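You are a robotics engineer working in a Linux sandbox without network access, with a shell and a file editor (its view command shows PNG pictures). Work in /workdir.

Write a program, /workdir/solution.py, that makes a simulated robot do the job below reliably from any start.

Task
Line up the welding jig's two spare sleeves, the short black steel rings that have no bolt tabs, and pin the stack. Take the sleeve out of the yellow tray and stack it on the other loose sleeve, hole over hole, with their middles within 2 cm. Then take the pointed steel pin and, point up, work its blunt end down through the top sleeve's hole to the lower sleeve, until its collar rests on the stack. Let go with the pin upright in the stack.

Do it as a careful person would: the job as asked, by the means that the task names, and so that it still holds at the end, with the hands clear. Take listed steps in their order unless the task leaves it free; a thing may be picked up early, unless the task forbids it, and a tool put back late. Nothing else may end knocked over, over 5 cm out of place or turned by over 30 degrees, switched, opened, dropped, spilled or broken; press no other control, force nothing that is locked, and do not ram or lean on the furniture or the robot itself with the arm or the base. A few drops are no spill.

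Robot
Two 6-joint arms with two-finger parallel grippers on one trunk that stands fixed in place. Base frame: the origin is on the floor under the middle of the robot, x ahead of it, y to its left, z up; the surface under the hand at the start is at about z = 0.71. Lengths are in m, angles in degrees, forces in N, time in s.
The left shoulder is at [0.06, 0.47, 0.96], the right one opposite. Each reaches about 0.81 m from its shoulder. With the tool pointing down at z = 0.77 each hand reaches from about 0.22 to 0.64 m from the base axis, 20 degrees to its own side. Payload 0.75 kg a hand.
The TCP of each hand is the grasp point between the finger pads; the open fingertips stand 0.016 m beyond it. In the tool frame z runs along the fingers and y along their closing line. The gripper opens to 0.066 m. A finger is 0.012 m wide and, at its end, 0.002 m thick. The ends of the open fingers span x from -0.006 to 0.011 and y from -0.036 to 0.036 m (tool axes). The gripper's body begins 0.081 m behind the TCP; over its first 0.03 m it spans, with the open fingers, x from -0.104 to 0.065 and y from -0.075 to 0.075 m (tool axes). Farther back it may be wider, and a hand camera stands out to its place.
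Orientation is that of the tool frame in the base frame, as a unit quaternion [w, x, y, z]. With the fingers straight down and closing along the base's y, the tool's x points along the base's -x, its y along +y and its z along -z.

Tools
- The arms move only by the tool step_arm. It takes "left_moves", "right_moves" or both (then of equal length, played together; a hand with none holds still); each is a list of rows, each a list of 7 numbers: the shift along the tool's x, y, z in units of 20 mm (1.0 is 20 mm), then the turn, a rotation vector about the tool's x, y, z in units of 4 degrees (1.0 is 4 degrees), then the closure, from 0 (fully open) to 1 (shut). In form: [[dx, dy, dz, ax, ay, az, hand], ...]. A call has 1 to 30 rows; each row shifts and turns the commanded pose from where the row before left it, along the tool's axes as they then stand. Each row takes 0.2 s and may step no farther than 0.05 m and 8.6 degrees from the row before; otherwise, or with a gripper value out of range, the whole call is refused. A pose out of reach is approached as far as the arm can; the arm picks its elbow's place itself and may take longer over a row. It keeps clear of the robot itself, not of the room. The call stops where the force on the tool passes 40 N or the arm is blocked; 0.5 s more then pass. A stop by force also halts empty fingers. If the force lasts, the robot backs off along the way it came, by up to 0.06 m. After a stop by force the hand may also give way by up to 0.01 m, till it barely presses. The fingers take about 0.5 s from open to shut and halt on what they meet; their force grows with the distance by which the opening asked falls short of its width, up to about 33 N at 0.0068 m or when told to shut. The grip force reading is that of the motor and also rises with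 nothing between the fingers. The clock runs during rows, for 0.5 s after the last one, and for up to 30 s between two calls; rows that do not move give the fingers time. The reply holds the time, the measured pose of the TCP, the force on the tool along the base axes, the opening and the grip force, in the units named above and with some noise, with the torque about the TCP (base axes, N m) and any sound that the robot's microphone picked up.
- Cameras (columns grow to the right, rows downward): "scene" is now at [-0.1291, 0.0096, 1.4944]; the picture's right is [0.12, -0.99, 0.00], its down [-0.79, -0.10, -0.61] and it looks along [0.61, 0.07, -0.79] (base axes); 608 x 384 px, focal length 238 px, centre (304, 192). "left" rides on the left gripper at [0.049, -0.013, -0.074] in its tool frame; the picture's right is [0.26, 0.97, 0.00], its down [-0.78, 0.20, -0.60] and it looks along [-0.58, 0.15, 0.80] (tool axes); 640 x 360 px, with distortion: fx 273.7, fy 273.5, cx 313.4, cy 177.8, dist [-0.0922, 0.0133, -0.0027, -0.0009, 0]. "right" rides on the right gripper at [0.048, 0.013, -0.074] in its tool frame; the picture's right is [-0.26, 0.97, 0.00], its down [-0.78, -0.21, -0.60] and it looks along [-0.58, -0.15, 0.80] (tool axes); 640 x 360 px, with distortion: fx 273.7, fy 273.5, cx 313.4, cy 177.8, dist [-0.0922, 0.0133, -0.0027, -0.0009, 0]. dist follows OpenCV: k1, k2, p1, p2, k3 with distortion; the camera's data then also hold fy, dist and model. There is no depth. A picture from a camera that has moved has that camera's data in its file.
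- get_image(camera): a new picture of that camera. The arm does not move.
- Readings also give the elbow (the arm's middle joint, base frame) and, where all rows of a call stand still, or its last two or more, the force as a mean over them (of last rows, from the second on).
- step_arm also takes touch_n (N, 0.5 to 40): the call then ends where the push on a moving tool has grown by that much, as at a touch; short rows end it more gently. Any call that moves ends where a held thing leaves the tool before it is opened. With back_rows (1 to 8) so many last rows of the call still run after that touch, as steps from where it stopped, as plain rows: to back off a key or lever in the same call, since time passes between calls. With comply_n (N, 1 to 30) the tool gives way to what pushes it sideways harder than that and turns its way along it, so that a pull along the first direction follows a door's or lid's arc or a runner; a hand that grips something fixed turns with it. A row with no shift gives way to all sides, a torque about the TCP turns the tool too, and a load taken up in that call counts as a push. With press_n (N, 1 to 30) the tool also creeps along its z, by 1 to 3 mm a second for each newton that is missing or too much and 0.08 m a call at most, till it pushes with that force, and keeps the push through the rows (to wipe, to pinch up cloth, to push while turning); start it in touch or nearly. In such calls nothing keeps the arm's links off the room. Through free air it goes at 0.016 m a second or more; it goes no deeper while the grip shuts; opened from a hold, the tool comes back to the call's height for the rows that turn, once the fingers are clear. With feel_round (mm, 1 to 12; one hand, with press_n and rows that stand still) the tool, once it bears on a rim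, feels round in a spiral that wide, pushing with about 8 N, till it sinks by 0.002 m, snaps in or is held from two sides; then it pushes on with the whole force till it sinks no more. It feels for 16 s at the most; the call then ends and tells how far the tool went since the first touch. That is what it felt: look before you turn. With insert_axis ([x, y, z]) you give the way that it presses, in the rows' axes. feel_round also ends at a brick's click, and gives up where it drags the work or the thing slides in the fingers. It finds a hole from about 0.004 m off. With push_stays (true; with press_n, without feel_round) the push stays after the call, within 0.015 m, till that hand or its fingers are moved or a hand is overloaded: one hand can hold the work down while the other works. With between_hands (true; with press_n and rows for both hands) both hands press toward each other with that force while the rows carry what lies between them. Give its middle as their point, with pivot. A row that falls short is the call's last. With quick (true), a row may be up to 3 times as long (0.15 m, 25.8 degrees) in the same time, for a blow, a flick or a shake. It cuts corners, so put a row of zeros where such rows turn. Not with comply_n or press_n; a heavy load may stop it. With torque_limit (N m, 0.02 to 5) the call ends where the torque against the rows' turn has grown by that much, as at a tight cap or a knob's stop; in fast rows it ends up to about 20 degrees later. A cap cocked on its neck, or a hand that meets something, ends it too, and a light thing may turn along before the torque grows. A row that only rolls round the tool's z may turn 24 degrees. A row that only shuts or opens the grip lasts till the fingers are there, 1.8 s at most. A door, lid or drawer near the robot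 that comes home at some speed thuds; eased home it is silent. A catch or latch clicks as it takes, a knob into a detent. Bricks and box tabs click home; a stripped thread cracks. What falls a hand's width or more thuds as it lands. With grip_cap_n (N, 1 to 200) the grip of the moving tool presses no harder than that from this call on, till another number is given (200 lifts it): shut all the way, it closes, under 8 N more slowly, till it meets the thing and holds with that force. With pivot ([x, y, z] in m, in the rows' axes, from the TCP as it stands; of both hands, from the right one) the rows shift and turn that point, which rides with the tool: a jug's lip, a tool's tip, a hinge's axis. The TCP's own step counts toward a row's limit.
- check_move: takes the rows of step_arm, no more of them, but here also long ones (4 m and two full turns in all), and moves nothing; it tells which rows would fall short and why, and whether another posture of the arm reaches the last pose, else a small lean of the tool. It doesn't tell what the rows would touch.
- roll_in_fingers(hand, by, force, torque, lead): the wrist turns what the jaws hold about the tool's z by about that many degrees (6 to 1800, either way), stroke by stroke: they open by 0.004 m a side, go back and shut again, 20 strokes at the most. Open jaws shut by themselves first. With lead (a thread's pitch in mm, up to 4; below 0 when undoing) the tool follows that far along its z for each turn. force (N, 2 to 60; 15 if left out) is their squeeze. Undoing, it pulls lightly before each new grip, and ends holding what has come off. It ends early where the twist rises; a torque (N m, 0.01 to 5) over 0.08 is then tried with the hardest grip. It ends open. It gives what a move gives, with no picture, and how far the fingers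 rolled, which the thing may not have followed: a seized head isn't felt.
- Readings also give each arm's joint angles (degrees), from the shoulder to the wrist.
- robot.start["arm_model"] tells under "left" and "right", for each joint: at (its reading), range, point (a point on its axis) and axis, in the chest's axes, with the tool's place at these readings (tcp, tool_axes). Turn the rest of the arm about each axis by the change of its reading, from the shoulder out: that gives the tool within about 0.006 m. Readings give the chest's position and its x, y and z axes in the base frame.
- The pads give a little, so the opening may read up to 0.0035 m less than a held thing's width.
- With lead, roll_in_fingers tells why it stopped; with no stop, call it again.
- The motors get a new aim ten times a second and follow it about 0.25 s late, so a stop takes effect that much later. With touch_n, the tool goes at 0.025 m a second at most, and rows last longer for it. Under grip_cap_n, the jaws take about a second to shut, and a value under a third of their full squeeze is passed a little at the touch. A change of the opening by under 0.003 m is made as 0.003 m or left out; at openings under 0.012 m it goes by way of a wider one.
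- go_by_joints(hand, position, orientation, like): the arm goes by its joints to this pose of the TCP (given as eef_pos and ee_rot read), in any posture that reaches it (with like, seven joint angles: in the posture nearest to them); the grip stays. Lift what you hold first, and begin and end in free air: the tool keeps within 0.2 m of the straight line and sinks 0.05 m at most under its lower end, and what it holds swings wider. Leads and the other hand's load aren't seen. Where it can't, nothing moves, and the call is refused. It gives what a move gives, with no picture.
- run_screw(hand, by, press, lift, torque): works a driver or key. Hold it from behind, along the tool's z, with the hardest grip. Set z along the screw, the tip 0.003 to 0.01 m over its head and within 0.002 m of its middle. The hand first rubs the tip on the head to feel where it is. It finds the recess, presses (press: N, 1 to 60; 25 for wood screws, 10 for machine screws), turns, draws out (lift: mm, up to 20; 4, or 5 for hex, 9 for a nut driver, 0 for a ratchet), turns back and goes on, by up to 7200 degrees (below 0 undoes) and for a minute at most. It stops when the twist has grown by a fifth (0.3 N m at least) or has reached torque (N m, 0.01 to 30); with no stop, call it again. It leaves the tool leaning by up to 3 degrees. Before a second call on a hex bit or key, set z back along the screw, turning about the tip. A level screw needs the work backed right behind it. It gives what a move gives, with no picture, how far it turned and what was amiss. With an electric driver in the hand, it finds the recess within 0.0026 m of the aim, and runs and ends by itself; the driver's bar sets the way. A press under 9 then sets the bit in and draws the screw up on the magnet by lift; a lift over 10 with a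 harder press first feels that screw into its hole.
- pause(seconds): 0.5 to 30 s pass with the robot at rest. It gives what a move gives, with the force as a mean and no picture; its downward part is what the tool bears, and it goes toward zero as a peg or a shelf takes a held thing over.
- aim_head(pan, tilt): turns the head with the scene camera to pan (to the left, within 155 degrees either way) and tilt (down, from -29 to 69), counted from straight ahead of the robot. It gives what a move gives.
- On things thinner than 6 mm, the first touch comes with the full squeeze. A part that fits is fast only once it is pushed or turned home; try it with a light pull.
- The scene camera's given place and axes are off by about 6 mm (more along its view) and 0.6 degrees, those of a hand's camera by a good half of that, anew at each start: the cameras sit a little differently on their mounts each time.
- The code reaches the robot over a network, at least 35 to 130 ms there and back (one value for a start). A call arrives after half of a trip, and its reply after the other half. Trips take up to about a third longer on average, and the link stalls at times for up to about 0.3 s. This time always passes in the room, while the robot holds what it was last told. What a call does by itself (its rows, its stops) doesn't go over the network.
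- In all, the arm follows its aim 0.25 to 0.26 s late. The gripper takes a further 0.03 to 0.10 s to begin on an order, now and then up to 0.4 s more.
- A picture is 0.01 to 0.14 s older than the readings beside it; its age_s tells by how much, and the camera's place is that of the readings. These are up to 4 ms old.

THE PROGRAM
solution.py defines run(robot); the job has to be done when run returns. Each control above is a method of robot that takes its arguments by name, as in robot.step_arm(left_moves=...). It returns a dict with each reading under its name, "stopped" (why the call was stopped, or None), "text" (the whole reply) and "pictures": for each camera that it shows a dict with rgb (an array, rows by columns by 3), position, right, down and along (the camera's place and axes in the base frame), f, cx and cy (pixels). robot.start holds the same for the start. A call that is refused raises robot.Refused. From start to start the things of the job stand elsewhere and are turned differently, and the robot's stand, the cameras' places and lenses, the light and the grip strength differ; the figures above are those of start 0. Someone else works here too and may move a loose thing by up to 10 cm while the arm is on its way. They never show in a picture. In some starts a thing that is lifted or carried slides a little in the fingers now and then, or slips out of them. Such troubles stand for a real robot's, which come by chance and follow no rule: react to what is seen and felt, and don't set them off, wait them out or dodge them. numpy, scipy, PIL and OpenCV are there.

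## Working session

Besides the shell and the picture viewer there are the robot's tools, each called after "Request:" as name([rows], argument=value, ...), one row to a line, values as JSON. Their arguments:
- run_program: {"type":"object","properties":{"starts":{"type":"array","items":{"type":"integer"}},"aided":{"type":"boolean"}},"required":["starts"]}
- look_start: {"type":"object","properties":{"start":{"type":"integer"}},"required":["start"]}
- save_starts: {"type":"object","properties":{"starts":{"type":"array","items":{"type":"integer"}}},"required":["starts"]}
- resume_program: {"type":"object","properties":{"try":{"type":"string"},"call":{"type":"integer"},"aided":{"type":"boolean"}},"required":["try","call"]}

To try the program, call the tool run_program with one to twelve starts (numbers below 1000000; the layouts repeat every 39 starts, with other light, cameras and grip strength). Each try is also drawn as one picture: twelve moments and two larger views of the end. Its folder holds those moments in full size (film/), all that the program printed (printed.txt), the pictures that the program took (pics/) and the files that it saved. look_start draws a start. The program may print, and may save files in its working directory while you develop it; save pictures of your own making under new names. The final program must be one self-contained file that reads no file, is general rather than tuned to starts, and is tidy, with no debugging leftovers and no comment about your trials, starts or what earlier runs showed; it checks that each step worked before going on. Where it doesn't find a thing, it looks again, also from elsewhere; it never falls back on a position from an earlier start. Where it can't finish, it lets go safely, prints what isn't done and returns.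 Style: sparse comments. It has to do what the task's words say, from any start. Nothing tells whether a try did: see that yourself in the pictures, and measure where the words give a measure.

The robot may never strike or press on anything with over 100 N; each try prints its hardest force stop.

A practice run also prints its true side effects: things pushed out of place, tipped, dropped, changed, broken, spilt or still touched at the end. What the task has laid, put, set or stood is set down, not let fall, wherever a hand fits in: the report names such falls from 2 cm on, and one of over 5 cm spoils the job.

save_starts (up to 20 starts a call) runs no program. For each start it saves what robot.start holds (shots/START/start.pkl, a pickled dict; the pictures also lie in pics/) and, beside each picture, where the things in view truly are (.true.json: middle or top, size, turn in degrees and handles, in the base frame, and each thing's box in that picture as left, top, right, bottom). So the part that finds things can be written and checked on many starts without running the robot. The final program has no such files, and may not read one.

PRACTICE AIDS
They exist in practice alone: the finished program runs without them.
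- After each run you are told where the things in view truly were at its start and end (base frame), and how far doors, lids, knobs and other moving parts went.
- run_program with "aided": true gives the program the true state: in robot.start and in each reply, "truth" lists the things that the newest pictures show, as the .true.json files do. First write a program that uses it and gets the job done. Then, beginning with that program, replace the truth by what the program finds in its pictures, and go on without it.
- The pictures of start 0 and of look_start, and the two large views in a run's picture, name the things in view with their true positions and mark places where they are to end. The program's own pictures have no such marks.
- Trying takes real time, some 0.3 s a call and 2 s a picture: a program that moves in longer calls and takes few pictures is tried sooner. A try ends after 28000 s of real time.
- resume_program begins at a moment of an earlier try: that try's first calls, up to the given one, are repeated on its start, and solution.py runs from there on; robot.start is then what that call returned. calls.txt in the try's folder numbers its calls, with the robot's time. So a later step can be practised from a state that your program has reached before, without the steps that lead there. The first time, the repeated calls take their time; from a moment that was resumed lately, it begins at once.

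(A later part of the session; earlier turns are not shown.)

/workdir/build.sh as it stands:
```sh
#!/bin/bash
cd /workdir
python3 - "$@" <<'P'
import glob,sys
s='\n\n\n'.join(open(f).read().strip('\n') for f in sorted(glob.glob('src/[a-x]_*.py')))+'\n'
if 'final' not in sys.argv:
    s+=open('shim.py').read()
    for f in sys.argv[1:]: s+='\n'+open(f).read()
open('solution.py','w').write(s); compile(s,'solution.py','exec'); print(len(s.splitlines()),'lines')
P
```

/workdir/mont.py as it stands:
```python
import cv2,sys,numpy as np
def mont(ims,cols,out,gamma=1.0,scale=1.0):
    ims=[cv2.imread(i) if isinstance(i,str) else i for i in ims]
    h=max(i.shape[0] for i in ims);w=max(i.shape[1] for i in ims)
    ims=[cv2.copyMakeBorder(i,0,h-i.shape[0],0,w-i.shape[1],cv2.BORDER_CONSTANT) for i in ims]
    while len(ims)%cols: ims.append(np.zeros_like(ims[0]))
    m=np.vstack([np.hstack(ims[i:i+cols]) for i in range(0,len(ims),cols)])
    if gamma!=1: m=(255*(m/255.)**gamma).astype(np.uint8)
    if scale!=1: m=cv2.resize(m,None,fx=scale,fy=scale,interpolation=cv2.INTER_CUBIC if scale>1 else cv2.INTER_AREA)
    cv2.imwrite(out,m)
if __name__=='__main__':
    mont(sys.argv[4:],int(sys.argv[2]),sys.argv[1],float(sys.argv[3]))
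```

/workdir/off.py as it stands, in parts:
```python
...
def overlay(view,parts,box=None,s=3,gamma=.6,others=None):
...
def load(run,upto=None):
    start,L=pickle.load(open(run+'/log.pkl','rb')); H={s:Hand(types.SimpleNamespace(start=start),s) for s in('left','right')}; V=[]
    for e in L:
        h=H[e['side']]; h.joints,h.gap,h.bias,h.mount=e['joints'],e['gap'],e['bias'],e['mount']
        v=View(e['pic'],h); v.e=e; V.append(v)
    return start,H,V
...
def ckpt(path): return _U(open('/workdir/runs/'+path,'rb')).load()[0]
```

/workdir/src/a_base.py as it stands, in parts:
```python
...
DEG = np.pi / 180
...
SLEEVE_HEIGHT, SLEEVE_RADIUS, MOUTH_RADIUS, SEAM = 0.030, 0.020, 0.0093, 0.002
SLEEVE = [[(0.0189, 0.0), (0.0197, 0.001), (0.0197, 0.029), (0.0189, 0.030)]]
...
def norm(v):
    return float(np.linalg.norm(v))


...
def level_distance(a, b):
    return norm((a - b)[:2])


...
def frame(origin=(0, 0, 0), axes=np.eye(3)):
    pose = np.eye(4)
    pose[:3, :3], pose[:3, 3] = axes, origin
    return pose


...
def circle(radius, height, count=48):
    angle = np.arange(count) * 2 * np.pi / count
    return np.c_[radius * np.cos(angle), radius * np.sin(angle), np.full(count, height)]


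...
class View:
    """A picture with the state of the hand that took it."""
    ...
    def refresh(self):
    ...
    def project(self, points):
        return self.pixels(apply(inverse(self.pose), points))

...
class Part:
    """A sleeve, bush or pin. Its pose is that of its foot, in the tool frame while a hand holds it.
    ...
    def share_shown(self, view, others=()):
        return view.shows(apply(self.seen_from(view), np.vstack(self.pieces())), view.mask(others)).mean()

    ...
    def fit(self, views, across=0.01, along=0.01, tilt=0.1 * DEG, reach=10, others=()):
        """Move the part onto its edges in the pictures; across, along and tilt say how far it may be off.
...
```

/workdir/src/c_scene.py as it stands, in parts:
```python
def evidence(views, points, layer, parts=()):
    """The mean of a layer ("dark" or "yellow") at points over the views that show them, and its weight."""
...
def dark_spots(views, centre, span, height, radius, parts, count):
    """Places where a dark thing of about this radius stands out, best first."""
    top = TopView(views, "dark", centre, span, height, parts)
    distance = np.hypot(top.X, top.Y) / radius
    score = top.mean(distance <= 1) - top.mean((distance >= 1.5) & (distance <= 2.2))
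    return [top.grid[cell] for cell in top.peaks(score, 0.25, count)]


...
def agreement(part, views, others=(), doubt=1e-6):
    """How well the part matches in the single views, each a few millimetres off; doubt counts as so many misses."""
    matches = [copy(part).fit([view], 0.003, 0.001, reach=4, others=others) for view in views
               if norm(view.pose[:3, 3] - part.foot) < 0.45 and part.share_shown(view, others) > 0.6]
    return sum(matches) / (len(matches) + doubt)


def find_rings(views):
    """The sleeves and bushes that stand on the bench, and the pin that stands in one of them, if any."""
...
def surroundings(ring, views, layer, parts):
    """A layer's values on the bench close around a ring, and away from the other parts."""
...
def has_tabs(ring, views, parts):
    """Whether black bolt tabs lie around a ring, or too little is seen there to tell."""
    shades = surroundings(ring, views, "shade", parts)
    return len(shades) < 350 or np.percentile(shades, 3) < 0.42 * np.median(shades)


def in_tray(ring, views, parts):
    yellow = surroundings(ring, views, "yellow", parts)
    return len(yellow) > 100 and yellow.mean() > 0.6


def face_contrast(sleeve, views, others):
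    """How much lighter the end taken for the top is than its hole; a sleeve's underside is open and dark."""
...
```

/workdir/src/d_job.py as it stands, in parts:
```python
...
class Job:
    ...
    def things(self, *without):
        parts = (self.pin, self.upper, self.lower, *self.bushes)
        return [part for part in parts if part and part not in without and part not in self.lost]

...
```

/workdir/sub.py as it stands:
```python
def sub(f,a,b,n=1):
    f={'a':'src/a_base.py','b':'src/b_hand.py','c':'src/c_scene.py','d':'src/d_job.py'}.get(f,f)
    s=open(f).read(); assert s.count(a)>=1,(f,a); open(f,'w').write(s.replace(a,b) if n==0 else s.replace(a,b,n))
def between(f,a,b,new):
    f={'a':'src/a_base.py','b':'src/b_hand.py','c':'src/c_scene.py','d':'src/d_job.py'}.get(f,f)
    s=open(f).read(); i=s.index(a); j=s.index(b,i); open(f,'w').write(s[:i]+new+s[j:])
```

View /workdir/v/a.png

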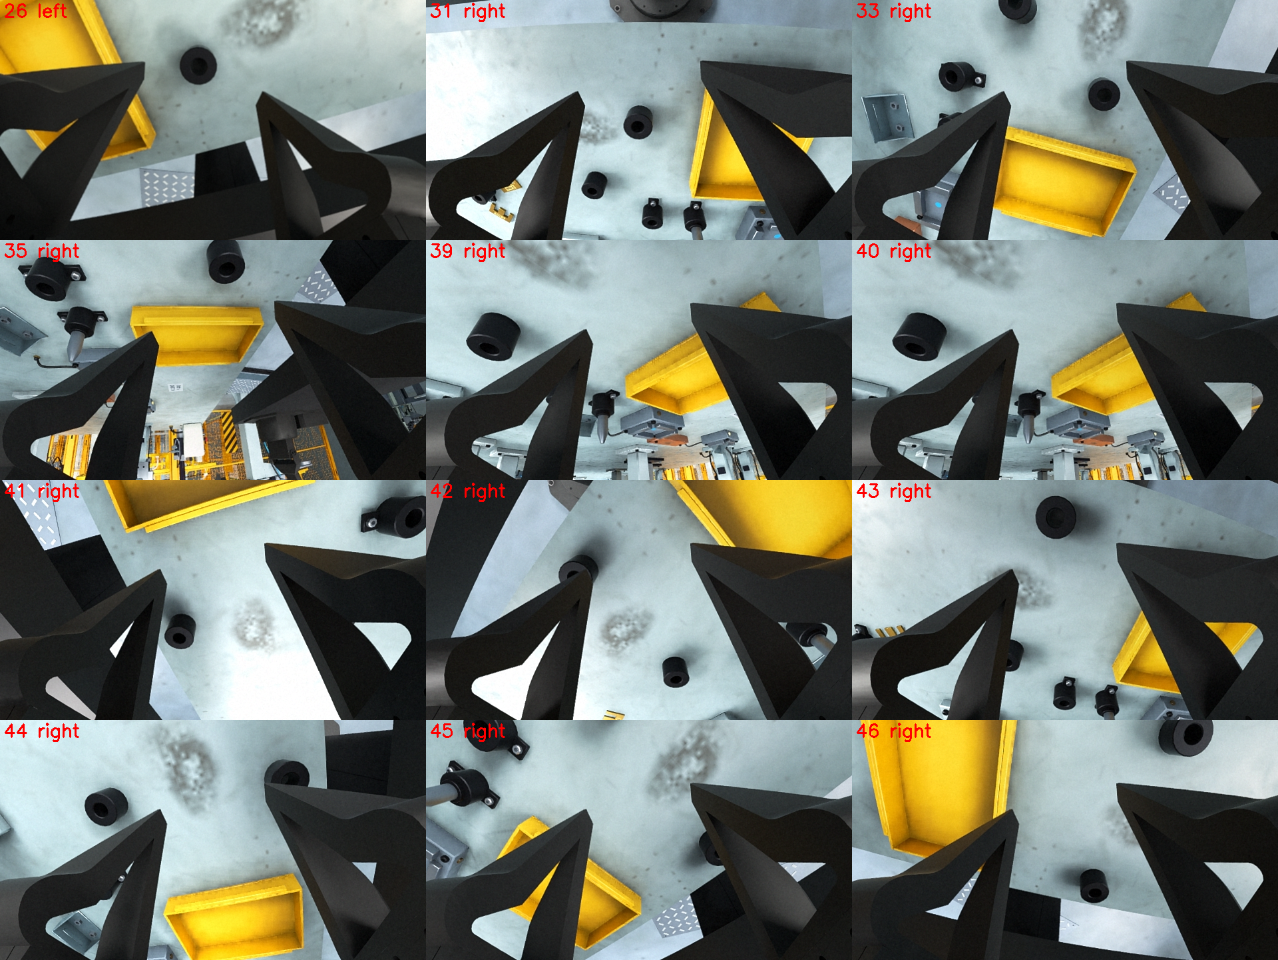

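```bash
cd /workdir && sed -n 1,120p src/c_scene.py; cat > t50.py <<'P'
from off import *
j=ckpt('043_start162/ck_187.pkl'); h=j.hand
st,L=pickle.load(open('runs/043_start162/log.pkl','rb'))
V=[]
for e in L[40:47]:
    h.joints,h.gap=e['joints'],e['gap']; V.append(View(e['pic'],h))
oth=j.things(); c=j.upper.middle
print([ (p.foot*1e3).round() for p in oth], c, np.degrees(h.bias))
print(np.array(dark_spots(V,c,.2,.02,SLEEVE_RADIUS,oth,8))*1e3)
p=Part(SLEEVE,frame([.266,-.073,.710]))
print([round(p.share_shown(v,oth),2) for v in V])
mont([overlay(v,[p]+oth,s=1) for v in V],3,'v/a.png',scale=.7)
print(p.fit(V,0.01,.003,.1*DEG,14,oth),p.foot,agreement(p,V,oth),has_tabs(p,V,oth))
P
python3 t50.py
```

```text
def evidence(views, points, layer, parts=()):
    """The mean of a layer ("dark" or "yellow") at points over the views that show them, and its weight."""
    total, weight = 0.0, 1e-6
    for view in views:
        seen = apply(inverse(view.pose), points)
        share = view.shows(seen, view.mask(parts)) * np.clip((0.55 - np.linalg.norm(seen, axis=-1)) / 0.2, 0, 1)
        total, weight = total + share * sample(getattr(view, layer), view.pixels(seen)), weight + share
    return total / weight, weight


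class TopView:
    """A layer of the pictures as it would look from above, if all of it lay at one height over the bench."""

    CELL = 0.002
    X, Y = np.mgrid[-23:24, -23:24] * CELL

    def __init__(self, views, layer, centre, span, height, parts=()):
        steps = np.arange(-span, span, self.CELL)
        x, y = np.meshgrid(centre[0] + steps, centre[1] + steps, indexing="ij")
        self.grid = np.dstack([x, y, np.full_like(x, TABLE + height)])
        self.values, weight = evidence(views, self.grid, layer, parts)
        self.known = np.minimum(weight, 1.0) * (self.grid[..., 0] > DECK_EDGE)

    def mean(self, region):
        """The mean over a region of (X, Y) around each place; what is unseen counts as zero in part."""
        kernel = region.astype(float)
        total, weight = (cv2.filter2D(image, -1, kernel) for image in (self.values * self.known, self.known))
        return total / (weight + 0.1 * kernel.sum())

    def peaks(self, score, least, count):
        cells = np.argwhere((score == cv2.dilate(score, np.ones((13, 13)))) & (score > least))
        return sorted(map(tuple, cells), key=lambda cell: -score[cell])[:count]


def dark_spots(views, centre, span, height, radius, parts, count):
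    """Places where a dark thing of about this radius stands out, best first."""
    top = TopView(views, "dark", centre, span, height, parts)
    distance = np.hypot(top.X, top.Y) / radius
    score = top.mean(distance <= 1) - top.mean((distance >= 1.5) & (distance <= 2.2))
    return [top.grid[cell] for cell in top.peaks(score, 0.25, count)]


def dark_bands(views, centre, span, parts):
    """Places where a thin dark band crosses something lighter, as on a lying pin, each with its direction."""
    top = TopView(views, "shade", centre, span, 0.02, parts)
    yaws, scores = np.arange(0, 180, 15) * DEG, []
    for yaw in yaws:
        along, across = top.X * np.cos(yaw) + top.Y * np.sin(yaw), np.abs(top.Y * np.cos(yaw) - top.X * np.sin(yaw))
        sides = np.minimum(*(top.mean((np.abs(along - end) < 0.006) & (across < 0.007)) for end in (-0.012, 0.012)))
        scores.append(sides / (top.mean((np.abs(along) < 0.0025) & (across < 0.011)) + 0.05) * (top.known > 0.5))
    best = yaws[np.argmax(scores, axis=0)]
    return [(top.grid[cell], best[cell]) for cell in top.peaks(np.max(scores, axis=0), 1.1, 10)]


def agreement(part, views, others=(), doubt=1e-6):
    """How well the part matches in the single views, each a few millimetres off; doubt counts as so many misses."""
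    matches = [copy(part).fit([view], 0.003, 0.001, reach=4, others=others) for view in views
               if norm(view.pose[:3, 3] - part.foot) < 0.45 and part.share_shown(view, others) > 0.6]
    return sum(matches) / (len(matches) + doubt)


def find_rings(views):
    """The sleeves and bushes that stand on the bench, and the pin that stands in one of them, if any."""
    rings, pins = [], []
    for spot in dark_spots(views, (0.45, 0.05), 0.4, 0.016, SLEEVE_RADIUS, (), 16):
        near = [view for view in views if norm(view.pose[:3, 3] - spot) < 0.45]
        ring = Part(SLEEVE, frame(spot - 0.015 * UP))
        ring.fit(near, along=0.002, reach=14)
        pin = Part(PIN, ring.pose.copy(), COLLAR_TOP)
        pin.fit(near, 0.004, 0.002, reach=6)
        pin.match = agreement(pin, near, doubt=1)
        inside = [pin] if pin.match > 0.55 else []
        if (agreement(ring, near, inside) > (0.4 if inside else 0.65) and abs(ring.middle[2] - spot[2]) < 0.012
                and all(norm(ring.foot - other.foot) > 0.03 for other in rings)):
            rings.append(ring)
            pins += inside
    return rings, max(pins, key=lambda pin: pin.match, default=None)


def surroundings(ring, views, layer, parts):
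    """A layer's values on the bench close around a ring, and away from the other parts."""
    points = ring.foot + np.vstack([circle(radius, 0.005, 90) for radius in np.arange(0.023, 0.0345, 0.001)])
    values, weight = evidence(views, points[None], layer, [ring, *parts])
    apart = [np.linalg.norm(points - part.foot, axis=1) > 0.038
             for part in parts if level_distance(part.foot, ring.foot) > 0.03]
    return values[0][np.all([weight[0] > 0.2, *apart], axis=0)]


def has_tabs(ring, views, parts):
    """Whether black bolt tabs lie around a ring, or too little is seen there to tell."""
    shades = surroundings(ring, views, "shade", parts)
    return len(shades) < 350 or np.percentile(shades, 3) < 0.42 * np.median(shades)


def in_tray(ring, views, parts):
    yellow = surroundings(ring, views, "yellow", parts)
    return len(yellow) > 100 and yellow.mean() > 0.6


def face_contrast(sleeve, views, others):
    """How much lighter the end taken for the top is than its hole; a sleeve's underside is open and dark."""
    ratios, weights = [1.7], [0.01]
    for view in views:
        facing = unit(view.pose[:3, 3] - sleeve.at(SLEEVE_HEIGHT)) @ sleeve.axis
        if facing > 0.15 and sleeve.share_shown(view, others) > 0.8:
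            seen = copy(sleeve)
            seen.fit([view], 0.003, 0.001, reach=4, others=others)
            rims = apply(seen.pose, np.array([circle(0.0145, SLEEVE_HEIGHT), circle(0.005, SLEEVE_HEIGHT)]))
            face, hole = np.percentile(sample(view.shade, view.project(rims)), 30, axis=1) + 0.02
            ratios.append(face / hole)
            weights.append(facing)
    return np.average(ratios, weights=weights)


def right_way_round(sleeve, views, others):
    """The sleeve, or the same one end for end, whichever has its top face where the pictures show it."""
    other = Part(SLEEVE, sleeve.pose @ frame(UP * SLEEVE_HEIGHT, rot([np.pi, 0, 0])))
    other.match = sleeve.match
    return sleeve if sleeve.sunk else max(sleeve, other, key=lambda part: face_contrast(part, views, others))

[array([541.,  91., 711.]), array([474., -97., 712.]), array([541.,  90., 711.]), array([543.,  11., 711.])] [ 0.34 -0.02  0.72] [ 0.   -0.1  -0.03 -3.77  1.08 -1.74]
[[265.53 -60.95 730.  ]
 [199.53  -0.95 730.  ]
 [517.53  11.05 730.  ]
 [521.53  79.05 730.  ]
 [525.53 177.05 730.  ]]
[np.float64(0.0), np.float64(1.0), np.float64(0.36), np.float64(1.0), np.float64(0.6), np.float64(0.11), np.float64(1.0)]
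0.7176781002638523 [ 0.26 -0.06  0.71] 0.8671114880746144 True
```

View /workdir/v/a.png

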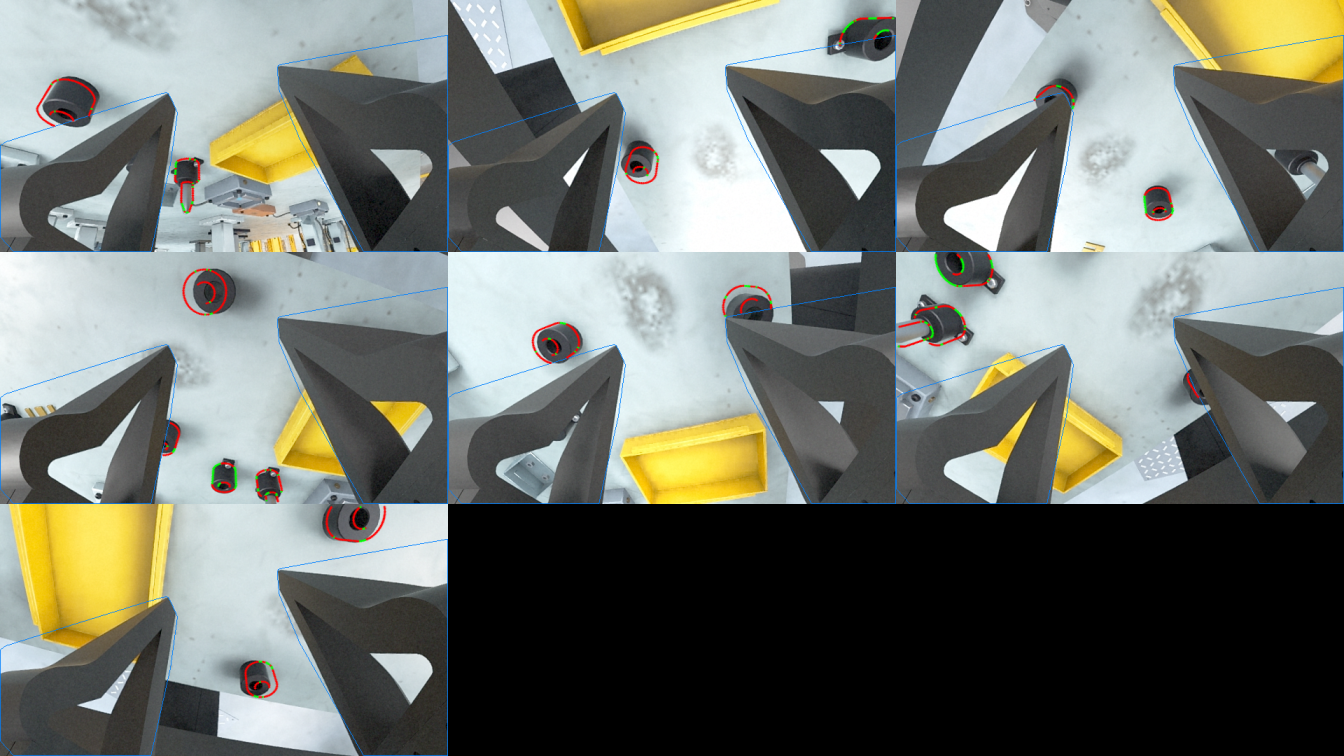

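```bash
cd /workdir && sed -n '/^class View/,/^class Part/p' src/a_base.py; cat >> t50.py <<'P'
s=surroundings(p,V,'shade',oth); print(len(s),np.percentile(s,[1,3,10,50]))
pts=p.foot+np.vstack([circle(r,0.005,90) for r in np.arange(0.023,0.0345,0.001)])
ims=[]
for v in V:
    val,w=evidence([v],pts[None],'shade',[p,*oth]); ok=w[0]>.2
    print(ok.sum(), np.percentile(val[0][ok],[1,3,10,50]) if ok.any() else '')
    im=v.rgb[:,:,::-1].copy()
    for uv,x in zip(v.project(pts)[ok],val[0][ok]): im[int(uv[1]),int(uv[0])]=(0,0,255) if x<.42*np.median(s) else (0,255,0)
    ims.append(im)
mont(ims[1:],3,'v/a.png',scale=.7)
P
python3 t50.py | tail -9
```

```text
class View:
    """A picture with the state of the hand that took it."""

    def __init__(self, picture, hand=None):
        self.hand, self.rgb = hand, picture["rgb"]
        red, green, blue = np.moveaxis(self.rgb.astype(np.float32), 2, 0)
        self.grey = (red + green) / 2
        self.yellow = np.clip((np.minimum(red, 1.3 * green) / (blue + 12) - 1.4) / 0.6, 0, 1)
        self.focal = np.array([picture["f"], picture.get("fy", picture["f"])])
        self.centre = np.array([picture["cx"], picture["cy"]])
        self.lens = np.array(picture.get("dist", [0] * 5), float)
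        self.fingers = np.zeros(self.grey.shape, np.uint8)
        if hand is None:
            self.pose = camera_pose(picture)
        else:
            self.joints, self.gap = hand.joints.copy(), hand.gap
            self.refresh()
        self.shade = self.grey / np.percentile(self.grey[self.fingers == 0], 70)
        self.dark = np.clip((0.6 - self.shade) / 0.2, 0, 1) * (1 - self.yellow * (self.shade > 0.25))

    def refresh(self):
        self.tool = self.hand.forward(self.joints + self.hand.bias)
        self.pose = self.tool @ self.hand.mount
        self.fingers[:] = 0
        for side in (1, -1):
            finger = apply(inverse(self.hand.mount), (FINGER + [0, self.gap / 2, 0]) * [1, side, 1])
            ends = [(a, b) for a in finger for b in finger]
            self.fill(self.fingers, np.vstack([np.linspace(a, b, 5) for a, b in ends]))

    def pixels(self, points):
        """Pixels of points given in the camera's frame."""
        flat = np.clip(points[..., :2] / np.maximum(points[..., 2:], 1e-3), -2.0, 2.0)
        x, y = flat[..., 0], flat[..., 1]
        k1, k2, p1, p2, k3 = self.lens
        r2 = x * x + y * y
        gain = 1 + r2 * (k1 + r2 * (k2 + r2 * k3))
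        bent = [x * gain + 2 * p1 * x * y + p2 * (r2 + 2 * x * x), y * gain + p1 * (r2 + 2 * y * y) + 2 * p2 * x * y]
        return np.stack(bent, axis=-1) * self.focal + self.centre

    def project(self, points):
        return self.pixels(apply(inverse(self.pose), points))

    def rays(self, pixels):
        flat = (np.asarray(pixels, float) - self.centre) / self.focal
        rays = np.c_[flat, np.ones(len(flat))]
        for _ in range(8):
            rays[:, :2] += (pixels - self.pixels(rays)) / self.focal
        return rays

    def fill(self, mask, points):
        """Mark the hull of points, given in the camera's frame, with a small margin."""
        if points[:, 2].max() > 0.01:
            hull = cv2.convexHull(np.round(self.pixels(points[points[:, 2] > 0.005])).astype(np.int32))
            cv2.fillConvexPoly(mask, hull, 1)
            cv2.polylines(mask, [hull], True, 1, 4)

    def mask(self, parts):
        mask = self.fingers.copy()
        for part in parts:
            for piece in part.pieces():
                self.fill(mask, apply(part.seen_from(self), piece))
        return mask

    def shows(self, points, mask):
        """Which points, given in the camera's frame, are in the picture and not behind the mask or the robot's deck."""
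        pixels, eye, rays = self.pixels(points), self.pose[:3, 3], points @ self.pose[:3, :3].T
        inside = np.all((pixels > 3) & (pixels < np.array(mask.shape[::-1]) - 4), axis=-1) & (points[..., 2] > 0.03)
        column, row = np.moveaxis(np.where(inside[..., None], np.round(pixels), 0).astype(int), -1, 0)
        to_deck = (DECK_TOP - eye[2]) / np.minimum(rays[..., 2], -1e-6)
        behind_deck = (to_deck > 0) & (to_deck < 1) & (eye[0] + to_deck * rays[..., 0] < DECK_EDGE + 0.003)
        return inside & (mask[row, column] == 0) & ~behind_deck


def camera_pose(picture):
    axes = np.array([picture["right"], picture["down"], picture["along"]]).T
    return frame(picture["position"], Rotation.from_matrix(axes).as_matrix())


class Part:
0.7176781002638523 [ 0.26 -0.06  0.71] 0.8671114880746144 True
1075 [0.25 0.27 0.33 0.67]
0 
550 [0.26 0.27 0.3  0.7 ]
661 [0.23 0.25 0.3  0.69]
938 [0.24 0.25 0.3  0.69]
574 [0.58 0.59 0.61 0.67]
315 [0.25 0.26 0.3  0.43]
653 [0.26 0.27 0.32 0.61]
```

View /workdir/v/a.png

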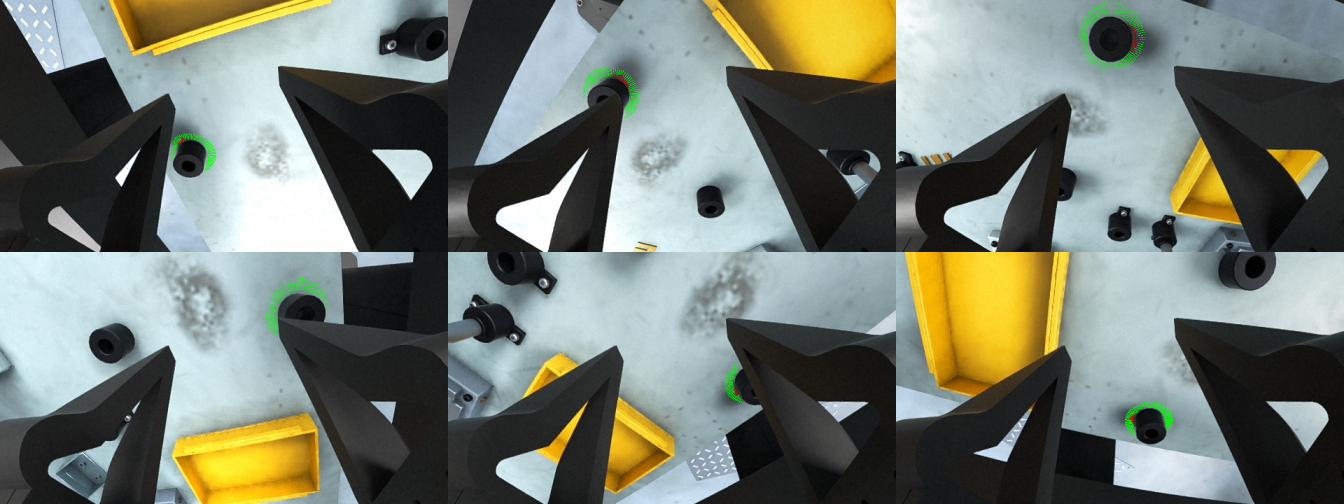

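```bash
cd /workdir && cat > t51.py <<'P'
from off import *
import multiprocessing as mp, os
R=np.arange(0.023,0.0405,0.001)
def polar(ring,V,parts,layer='shade'):
    pts=ring.foot+np.array([circle(r,0.005,90) for r in R])
    val,w=evidence(V,pts,layer,[ring,*parts])
    ok=w>.2
    for p in parts:
        if level_distance(p.foot,ring.foot)>.03: ok&=np.linalg.norm(pts-p.foot,axis=-1)>.038
    return np.where(ok,val,np.nan)
def one(d):
    try:
        st,H,V=load(d); h=H['left']
        if len(V)<13 or any(v.e['side']!='left' for v in V[:13]) or V[11].e['where']!='sweep': return []
        e=V[12].e; h.bias,h.mount=e['bias'],e['mount']; V=V[:12]
        for v in V: v.refresh()
        rings,pin=find_rings(V)
        if not pin: return []
        parts=[pin,*rings]; out=[]
        for r in rings:
            s=surroundings(r,V,'shade',parts)
            out.append(dict(run=d[5:],foot=r.foot,rel=r.foot-pin.foot,n=len(s),ratio=np.percentile(s,3)/np.median(s) if len(s) else np.nan,tray=in_tray(r,V,parts),P=polar(r,V,parts)))
        return out
    except Exception as x: return []
seen={}
for d in sorted(glob.glob('runs/0[234]*_start*')):
    if os.path.exists(d+'/log.pkl') and os.path.getsize(d+'/log.pkl')>8e6: seen.setdefault(int(d.split('start')[1]),d)
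print(len(seen))
with mp.Pool(2) as P: D=sum(P.map(one,list(seen.values()),1),[])
pickle.dump(D,open('tabs.pkl','wb')); print(len(D),len({d['run'] for d in D}))
P
time python3 t51.py
```

```text
54
105 25
real	1m4.652s
user	1m55.564s
sys	0m4.677s
```

```bash
cd /workdir && sed -i "s/ or V\[11\].e\['where'\]!='sweep'//; s#runs/0\[234\]\*_start\*#runs/0[1234]*_start*#; s/: seen.setdefault(int(d.split('start')\[1\]),d)/: seen.setdefault(int(d.split('start')[1]),[]).append(d)/" t51.py && python3 - <<'P'
s=open('/workdir/t51.py').read()
s=s.replace("with mp.Pool(2) as P: D=sum(P.map(one,","def first(ds):\n    for d in ds[::-1]:\n        r=one(d)\n        if r: return r\n    return []\nwith mp.Pool(2) as P: D=sum(P.map(first,")
open('/workdir/t51.py','w').write(s)
P
time python3 t51.py; cat > t52.py <<'P'
import pickle,numpy as np,cv2,warnings
warnings.simplefilter('ignore')
D=pickle.load(open('tabs.pkl','rb'))
def kind(d):
    x,y=d['rel'][:2]
    if np.hypot(x,y)<.02: return 'pinbush'
    if abs(x)<.02 and abs(y+.08)<.02: return 'bush'
    if d['tray']: return 'upper'
    if y<-.33 and x>-.06: return 'farbush'
    return 'lower'
for k in ('upper','lower','bush','pinbush','farbush'):
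    r=sorted((round(float(d['ratio']),2),d['n'],d['run'][4:]) for d in D if kind(d)==k)
    print(k,len(r),r[:6],'...',r[-4:])
P
python3 t52.py
```

```text
55
231 54
upper 53 [(0.56, 1046, 'start3'), (0.56, 1057, 'start15'), (0.57, 1053, 'start10'), (0.58, 1046, 'start145'), (0.59, 1053, 'start49'), (0.64, 1060, 'start8')] ... [(0.84, 1069, 'start45'), (0.86, 1002, 'start62'), (0.86, 1067, 'start7'), (0.87, 1062, 'start36')]
lower 54 [(0.46, 927, 'start64'), (0.49, 1014, 'start15'), (0.5, 734, 'start145'), (0.51, 738, 'start19'), (0.52, 877, 'start23'), (0.53, 800, 'start162')] ... [(0.81, 742, 'start175'), (0.81, 853, 'start7'), (0.82, 1005, 'start35'), (0.83, 743, 'start136')]
bush 54 [(0.1, 903, 'start64'), (0.11, 821, 'start35'), (0.11, 919, 'start22'), (0.13, 765, 'start30'), (0.13, 841, 'start62'), (0.13, 906, 'start1')] ... [(0.23, 956, 'start119'), (0.25, 925, 'start52'), (0.25, 927, 'start27'), (0.26, 886, 'start15')]
pinbush 54 [(0.1, 916, 'start64'), (0.11, 913, 'start35'), (0.12, 913, 'start6'), (0.13, 827, 'start30'), (0.14, 895, 'start45'), (0.14, 945, 'start4')] ... [(0.23, 977, 'start13'), (0.25, 952, 'start119'), (0.26, 987, 'start52'), (0.27, 980, 'start27')]
farbush 16 [(0.05, 465, 'start3'), (0.05, 516, 'start22'), (0.06, 461, 'start64'), (0.06, 462, 'start25'), (0.06, 530, 'start24'), (0.06, 602, 'start75')] ... [(0.13, 573, 'start17'), (0.14, 536, 'start7'), (0.19, 376, 'start20'), (0.21, 406, 'start16')]
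real	2m7.668s
user	3m54.375s
sys	0m5.705s
```

```bash
cd /workdir && cat >> t52.py <<'P'
R=np.arange(23,40.5)
def stat(f,name):
    pl=sorted(f(d['P']) for d in D if kind(d) in('upper','lower')); tb=sorted(x for x in (f(d['P']) for d in D if 'bush' in kind(d)) if x==x)
    print('%-22s'%name,np.round(pl[:4],2),np.round(tb[-4:],2),'margin %.2f'%(pl[0]/tb[-1]))
for lo,hi in ((23,34),(25,34),(27,34),(29,34),(25,36),(27,36),(23,28)):
    for q in (2,3,5):
        stat(lambda P:np.nanpercentile(P[(R>=lo)&(R<=hi)],q)/np.nanmedian(P[(R>=lo)&(R<=hi)]),'%d-%d q%d'%(lo,hi,q))
ims=[cv2.resize(np.nan_to_num(d['P']/np.nanmedian(d['P'])*160).clip(0,255).astype(np.uint8),None,fx=3,fy=3) for k in ('lower','bush','farbush') for d in sorted([d for d in D if kind(d)==k],key=lambda d:d['ratio']*(1 if k=='lower' else -1))[:8]]
from mont import mont
mont([cv2.copyMakeBorder(i,2,2,2,2,0) for i in ims],4,'v/a.png')
P
python3 t52.py | tail -21
```

```text
23-34 q2               [0.45 0.48 0.49 0.5 ] [0.23 0.24 0.25 0.26] margin 1.76
23-34 q3               [0.46 0.49 0.5  0.51] [0.25 0.26 0.26 0.27] margin 1.72
23-34 q5               [0.49 0.51 0.52 0.53] [0.28 0.29 0.3  0.33] margin 1.48
25-34 q2               [0.47 0.48 0.49 0.5 ] [0.24 0.24 0.24 0.26] margin 1.83
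25-34 q3               [0.48 0.49 0.5  0.51] [0.26 0.26 0.26 0.27] margin 1.79
25-34 q5               [0.49 0.5  0.52 0.52] [0.28 0.3  0.32 0.33] margin 1.51
27-34 q2               [0.47 0.48 0.5  0.5 ] [0.25 0.25 0.25 0.26] margin 1.85
27-34 q3               [0.48 0.49 0.5  0.51] [0.26 0.26 0.26 0.27] margin 1.81
27-34 q5               [0.5  0.5  0.52 0.53] [0.29 0.3  0.3  0.32] margin 1.57
29-34 q2               [0.47 0.49 0.49 0.52] [0.25 0.25 0.25 0.26] margin 1.84
29-34 q3               [0.49 0.49 0.5  0.53] [0.26 0.26 0.27 0.27] margin 1.82
29-34 q5               [0.5  0.5  0.53 0.54] [0.29 0.29 0.3  0.32] margin 1.57
25-36 q2               [0.47 0.47 0.49 0.5 ] [0.24 0.24 0.25 0.26] margin 1.80
25-36 q3               [0.47 0.48 0.5  0.51] [0.26 0.26 0.27 0.28] margin 1.72
25-36 q5               [0.49 0.49 0.52 0.53] [0.31 0.32 0.34 0.36] margin 1.35
27-36 q2               [0.46 0.48 0.5  0.5 ] [0.24 0.25 0.25 0.26] margin 1.81
27-36 q3               [0.47 0.48 0.5  0.51] [0.26 0.27 0.27 0.27] margin 1.73
27-36 q5               [0.49 0.5  0.53 0.53] [0.31 0.32 0.33 0.35] margin 1.40
23-28 q2               [0.46 0.5  0.5  0.51] [0.27 0.28 0.28 0.28] margin 1.62
23-28 q3               [0.47 0.51 0.51 0.52] [0.34 0.35 0.37 0.4 ] margin 1.18
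23-28 q5               [0.48 0.51 0.53 0.54] [0.48 0.5  0.51 0.53] margin 0.90
```

View /workdir/v/a.png

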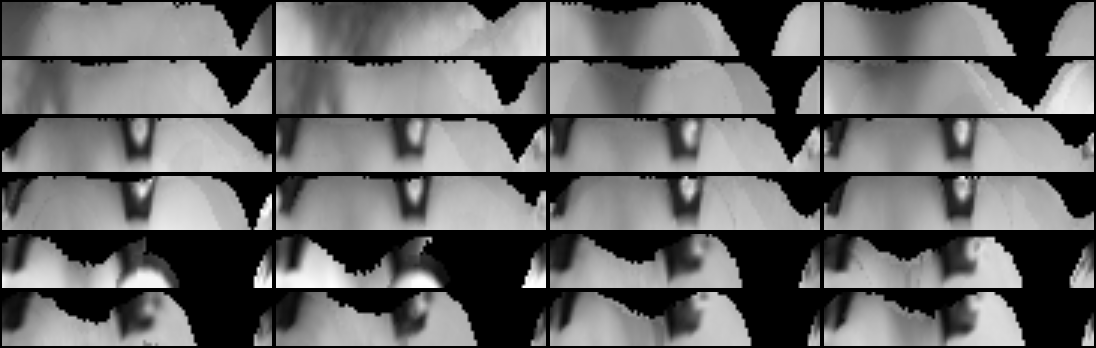

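```bash
cd /workdir && cat > t53.py <<'P'
exec(open('t52.py').read().split("for k in ('upper'")[0])
R=np.arange(23,40.5)
def stat(f,name):
    pl=sorted(f(d['P']) for d in D if kind(d) in('upper','lower'))[::-1]; tb=sorted(x for x in (f(d['P']) for d in D if 'bush' in kind(d)) if x==x)
    print('%-22s'%name,np.round(pl[:4],2),np.round(tb[:4],2),'margin %.2f'%np.exp(tb[0]-pl[0]),'%.2f'%(tb[0]/pl[0]))
for k in (2,3,4,5):
  for q in (95,97,98,99):
    def f(P):
        L=np.log(P[R<=34]+.01); return np.nanpercentile(np.abs(L-np.roll(L,k,1)),q)
    stat(f,'k%d q%d'%(k,q))
P
python3 t53.py; grep -n "surroundings\|def circle" -A1 src/*.py | grep -v "^--" | head -20; sed -n '/^def circle/,/^def /p' src/a_base.py
```

```text
k2 q95                 [0.17 0.17 0.17 0.16] [0.85 0.89 0.95 0.96] margin 1.97 4.92
k2 q97                 [0.2  0.19 0.19 0.19] [1.   1.04 1.08 1.08] margin 2.23 5.02
k2 q98                 [0.23 0.22 0.22 0.21] [1.09 1.12 1.15 1.16] margin 2.36 4.67
k2 q99                 [0.4  0.34 0.25 0.25] [1.2  1.23 1.23 1.26] margin 2.22 2.97
k3 q95                 [0.24 0.24 0.23 0.23] [1.14 1.16 1.17 1.19] margin 2.44 4.70
k3 q97                 [0.29 0.26 0.26 0.26] [1.25 1.27 1.28 1.33] margin 2.62 4.34
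k3 q98                 [0.32 0.29 0.29 0.28] [1.32 1.34 1.39 1.43] margin 2.74 4.16
k3 q99                 [0.38 0.34 0.33 0.33] [1.4  1.41 1.51 1.53] margin 2.77 3.67
k4 q95                 [0.3 0.3 0.3 0.3] [1.24 1.28 1.29 1.3 ] margin 2.55 4.09
k4 q97                 [0.36 0.34 0.33 0.32] [1.37 1.38 1.43 1.44] margin 2.76 3.83
k4 q98                 [0.39 0.35 0.35 0.35] [1.42 1.48 1.5  1.54] margin 2.79 3.62
k4 q99                 [0.42 0.42 0.42 0.39] [1.52 1.53 1.6  1.61] margin 3.01 3.61
k5 q95                 [0.36 0.36 0.36 0.35] [1.22 1.26 1.34 1.34] margin 2.36 3.37
k5 q97                 [0.43 0.4  0.4  0.38] [1.35 1.38 1.45 1.46] margin 2.50 3.13
k5 q98                 [0.46 0.42 0.41 0.41] [1.45 1.51 1.54 1.55] margin 2.70 3.17
k5 q99                 [0.51 0.47 0.44 0.44] [1.58 1.62 1.63 1.63] margin 2.94 3.13
src/a_base.py:127:def circle(radius, height, count=48):
src/a_base.py-128-    angle = np.arange(count) * 2 * np.pi / count
src/c_scene.py:80:def surroundings(ring, views, layer, parts):
src/c_scene.py-81-    """A layer's values on the bench close around a ring, and away from the other parts."""
src/c_scene.py:91:    shades = surroundings(ring, views, "shade", parts)
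src/c_scene.py-92-    return len(shades) < 350 or np.percentile(shades, 3) < 0.42 * np.median(shades)
src/c_scene.py:96:    yellow = surroundings(ring, views, "yellow", parts)
src/c_scene.py-97-    return len(yellow) > 100 and yellow.mean() > 0.6
def circle(radius, height, count=48):
    angle = np.arange(count) * 2 * np.pi / count
    return np.c_[radius * np.cos(angle), radius * np.sin(angle), np.full(count, height)]


def sample(image, pixels):
```

```bash
cd /workdir && python3 - <<'P'
from sub import *
between('c','def surroundings(','def face_contrast(','''def surroundings(ring, views, layer, parts):
    """A layer's values on circles close around a ring; NaN where the bench is unseen or near another part."""
    points = ring.foot + np.array([circle(radius, 0.005, 90) for radius in np.arange(0.023, 0.0345, 0.001)])
    values, weight = evidence(views, points, layer, [ring, *parts])
    apart = [np.linalg.norm(points - part.foot, axis=-1) > 0.038
             for part in parts if level_distance(part.foot, ring.foot) > 0.03]
    return np.where(np.all([weight > 0.2, *apart], axis=0), values, np.nan)


def has_tabs(ring, views, parts):
    """Whether bolt tabs, black and sharper than a shadow, lie around a ring, or too little is seen there to tell."""
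    shades = np.log(surroundings(ring, views, "shade", parts) + 0.01)
    steps = np.abs(shades - np.roll(shades, 3, axis=1))
    if np.isfinite(steps).sum() < 270:
        return True
    return np.nanmedian(shades) - np.nanpercentile(shades, 3) > 0.8 and np.nanpercentile(steps, 95) > 0.55


def in_tray(ring, views, parts):
    yellow = surroundings(ring, views, "yellow", parts)
    return np.isfinite(yellow).sum() > 100 and np.nanmean(yellow) > 0.6


''')
P
cat > t54.py <<'P'
exec(open('t52.py').read().split("for k in ('upper'")[0])
R=np.arange(23,40.5)
for k in ('upper','lower','bush','pinbush','farbush'):
    o=[]
    for d in D:
        if kind(d)==k:
            s=np.log(d['P'][R<=34]+.01); st=np.abs(s-np.roll(s,3,1))
            o.append((np.isfinite(s).sum(),np.isfinite(st).sum(),np.nanmedian(s)-np.nanpercentile(s,3),np.nanpercentile(st,95)))
    o=np.array(o); print(k,np.nanmin(o,0).round(2),np.nanmax(o,0).round(2), [tuple(x[:2]) for x in o if x[0]<420])
P
python3 t54.py; sed -i '/^s=surroundings/,$d' t50.py; echo "print([(round(p.match,2),p.middle) for p in sightings(SLEEVE,V,c,.2,oth)])" >> t50.py; python3 t50.py | tail -2; python3 t29.py 043 2>&1 | cut -c1-200
```

```text
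upper [1.002e+03 9.730e+02 1.400e-01 5.000e-02] [1.078e+03 1.076e+03 5.700e-01 2.300e-01] []
lower [7.29e+02 6.82e+02 1.80e-01 5.00e-02] [1.068e+03 1.059e+03 7.600e-01 2.400e-01] []
bush [765.   712.     1.3    1.14] [976.   953.     2.17   1.7 ] []
pinbush [777.   725.     1.28   1.17] [987.  966.    2.2   1.7] []
farbush [376.   307.     1.47   1.43] [602.   543.     2.67   2.47] [(np.float64(406.0), np.float64(344.0)), (np.float64(376.0), np.float64(307.0))]
0.7176781002638523 [ 0.26 -0.06  0.71] 0.8671114880746144 False
[(0.87, array([ 0.26, -0.06,  0.72])), (0.87, array([ 0.26, -0.06,  0.72]))]
043_start119 4.0s [[432, 125], [232, 177], [311, -149], [431, 45], [432, 125]] 0.72 | 30 -120 room 7 | 34 -13 room 11 2.9s spot [[0.33, 0.02], [0.34, -0.04], [0.4, -0.05], [0.27, 0.02], [0.45, -0.08],
043_start123 5.0s [[541, 92], [340, 138], [473, -96], [540, 91], [541, 12]] 0.74 | 38 -120 room 4 | 42 -8 room 10 2.5s spot [[0.33, -0.02], [0.4, -0.02], [0.3, -0.07], [0.46, -0.01], [0.4, 0.12], [0.3
043_start136 3.6s [[431, 132], [231, 181], [346, -158], [431, 52], [431, 132]] 0.76 | 38 -119 room 2 | 38 -2 room 9 2.7s spot [[0.33, 0.01], [0.33, -0.05], [0.39, -0.04], [0.27, 0.02], [0.42, -0.09], 
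043_start145 4.4s [[481, 132], [281, 181], [340, -162], [480, 52], [480, 132]] 0.75 | 38 -123 room 2 | 42 1 room 10 2.9s spot [[0.35, 0.02], [0.4, -0.01], [0.29, 0.02], [0.4, -0.07], [0.4, 0.05], [0.4
043_start147 4.2s [[582, 29], [382, 80], [366, -137], [581, 30], [581, -50]] 0.78 | 34 -90 room 6 | 38 -40 room 10 2.0s spot [[0.33, -0.06], [0.45, -0.08], [0.39, -0.06], [0.5, -0.11], [0.48, 0.24], [
043_start153 3.0s [[579, 214], [380, 269], [499, -52], [578, 134], [579, 214], [562, -241]] 0.78 | 34 -92 room 5 | 38 4 room 9 3.0s spot [[0.34, 0.08], [0.39, 0.11], [0.31, 0.03], [0.33, -0.03], [0.45
043_start162 4.8s [[541, 91], [340, 138], [474, -97], [541, 90], [543, 11]] 0.81 | 38 -120 room 3 | 42 -8 room 9 2.6s spot [[0.34, -0.02], [0.4, -0.02], [0.31, -0.07], [0.4, 0.12], [0.33, -0.18], [0.4
043_start175 4.0s [[431, 132], [231, 181], [346, -157], [431, 52], [431, 132]] 0.69 | 38 -179 room 3 | 38 -2 room 10 2.7s spot [[0.33, 0.02], [0.36, -0.03], [0.42, -0.05], [0.27, 0.03], [0.45, -0.1], 
043_start184 4.0s [[482, 131], [282, 179], [341, -164], [482, 51], [482, 131]] 0.71 | 38 7 room 2 | 42 1 room 9 3.1s spot [[0.33, 0.03], [0.39, 0.01], [0.4, -0.05], [0.46, -0.05], [0.43, -0.1], [0.27,
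```

```bash
cd /workdir && ./build.sh
```

```text
1497 lines
```

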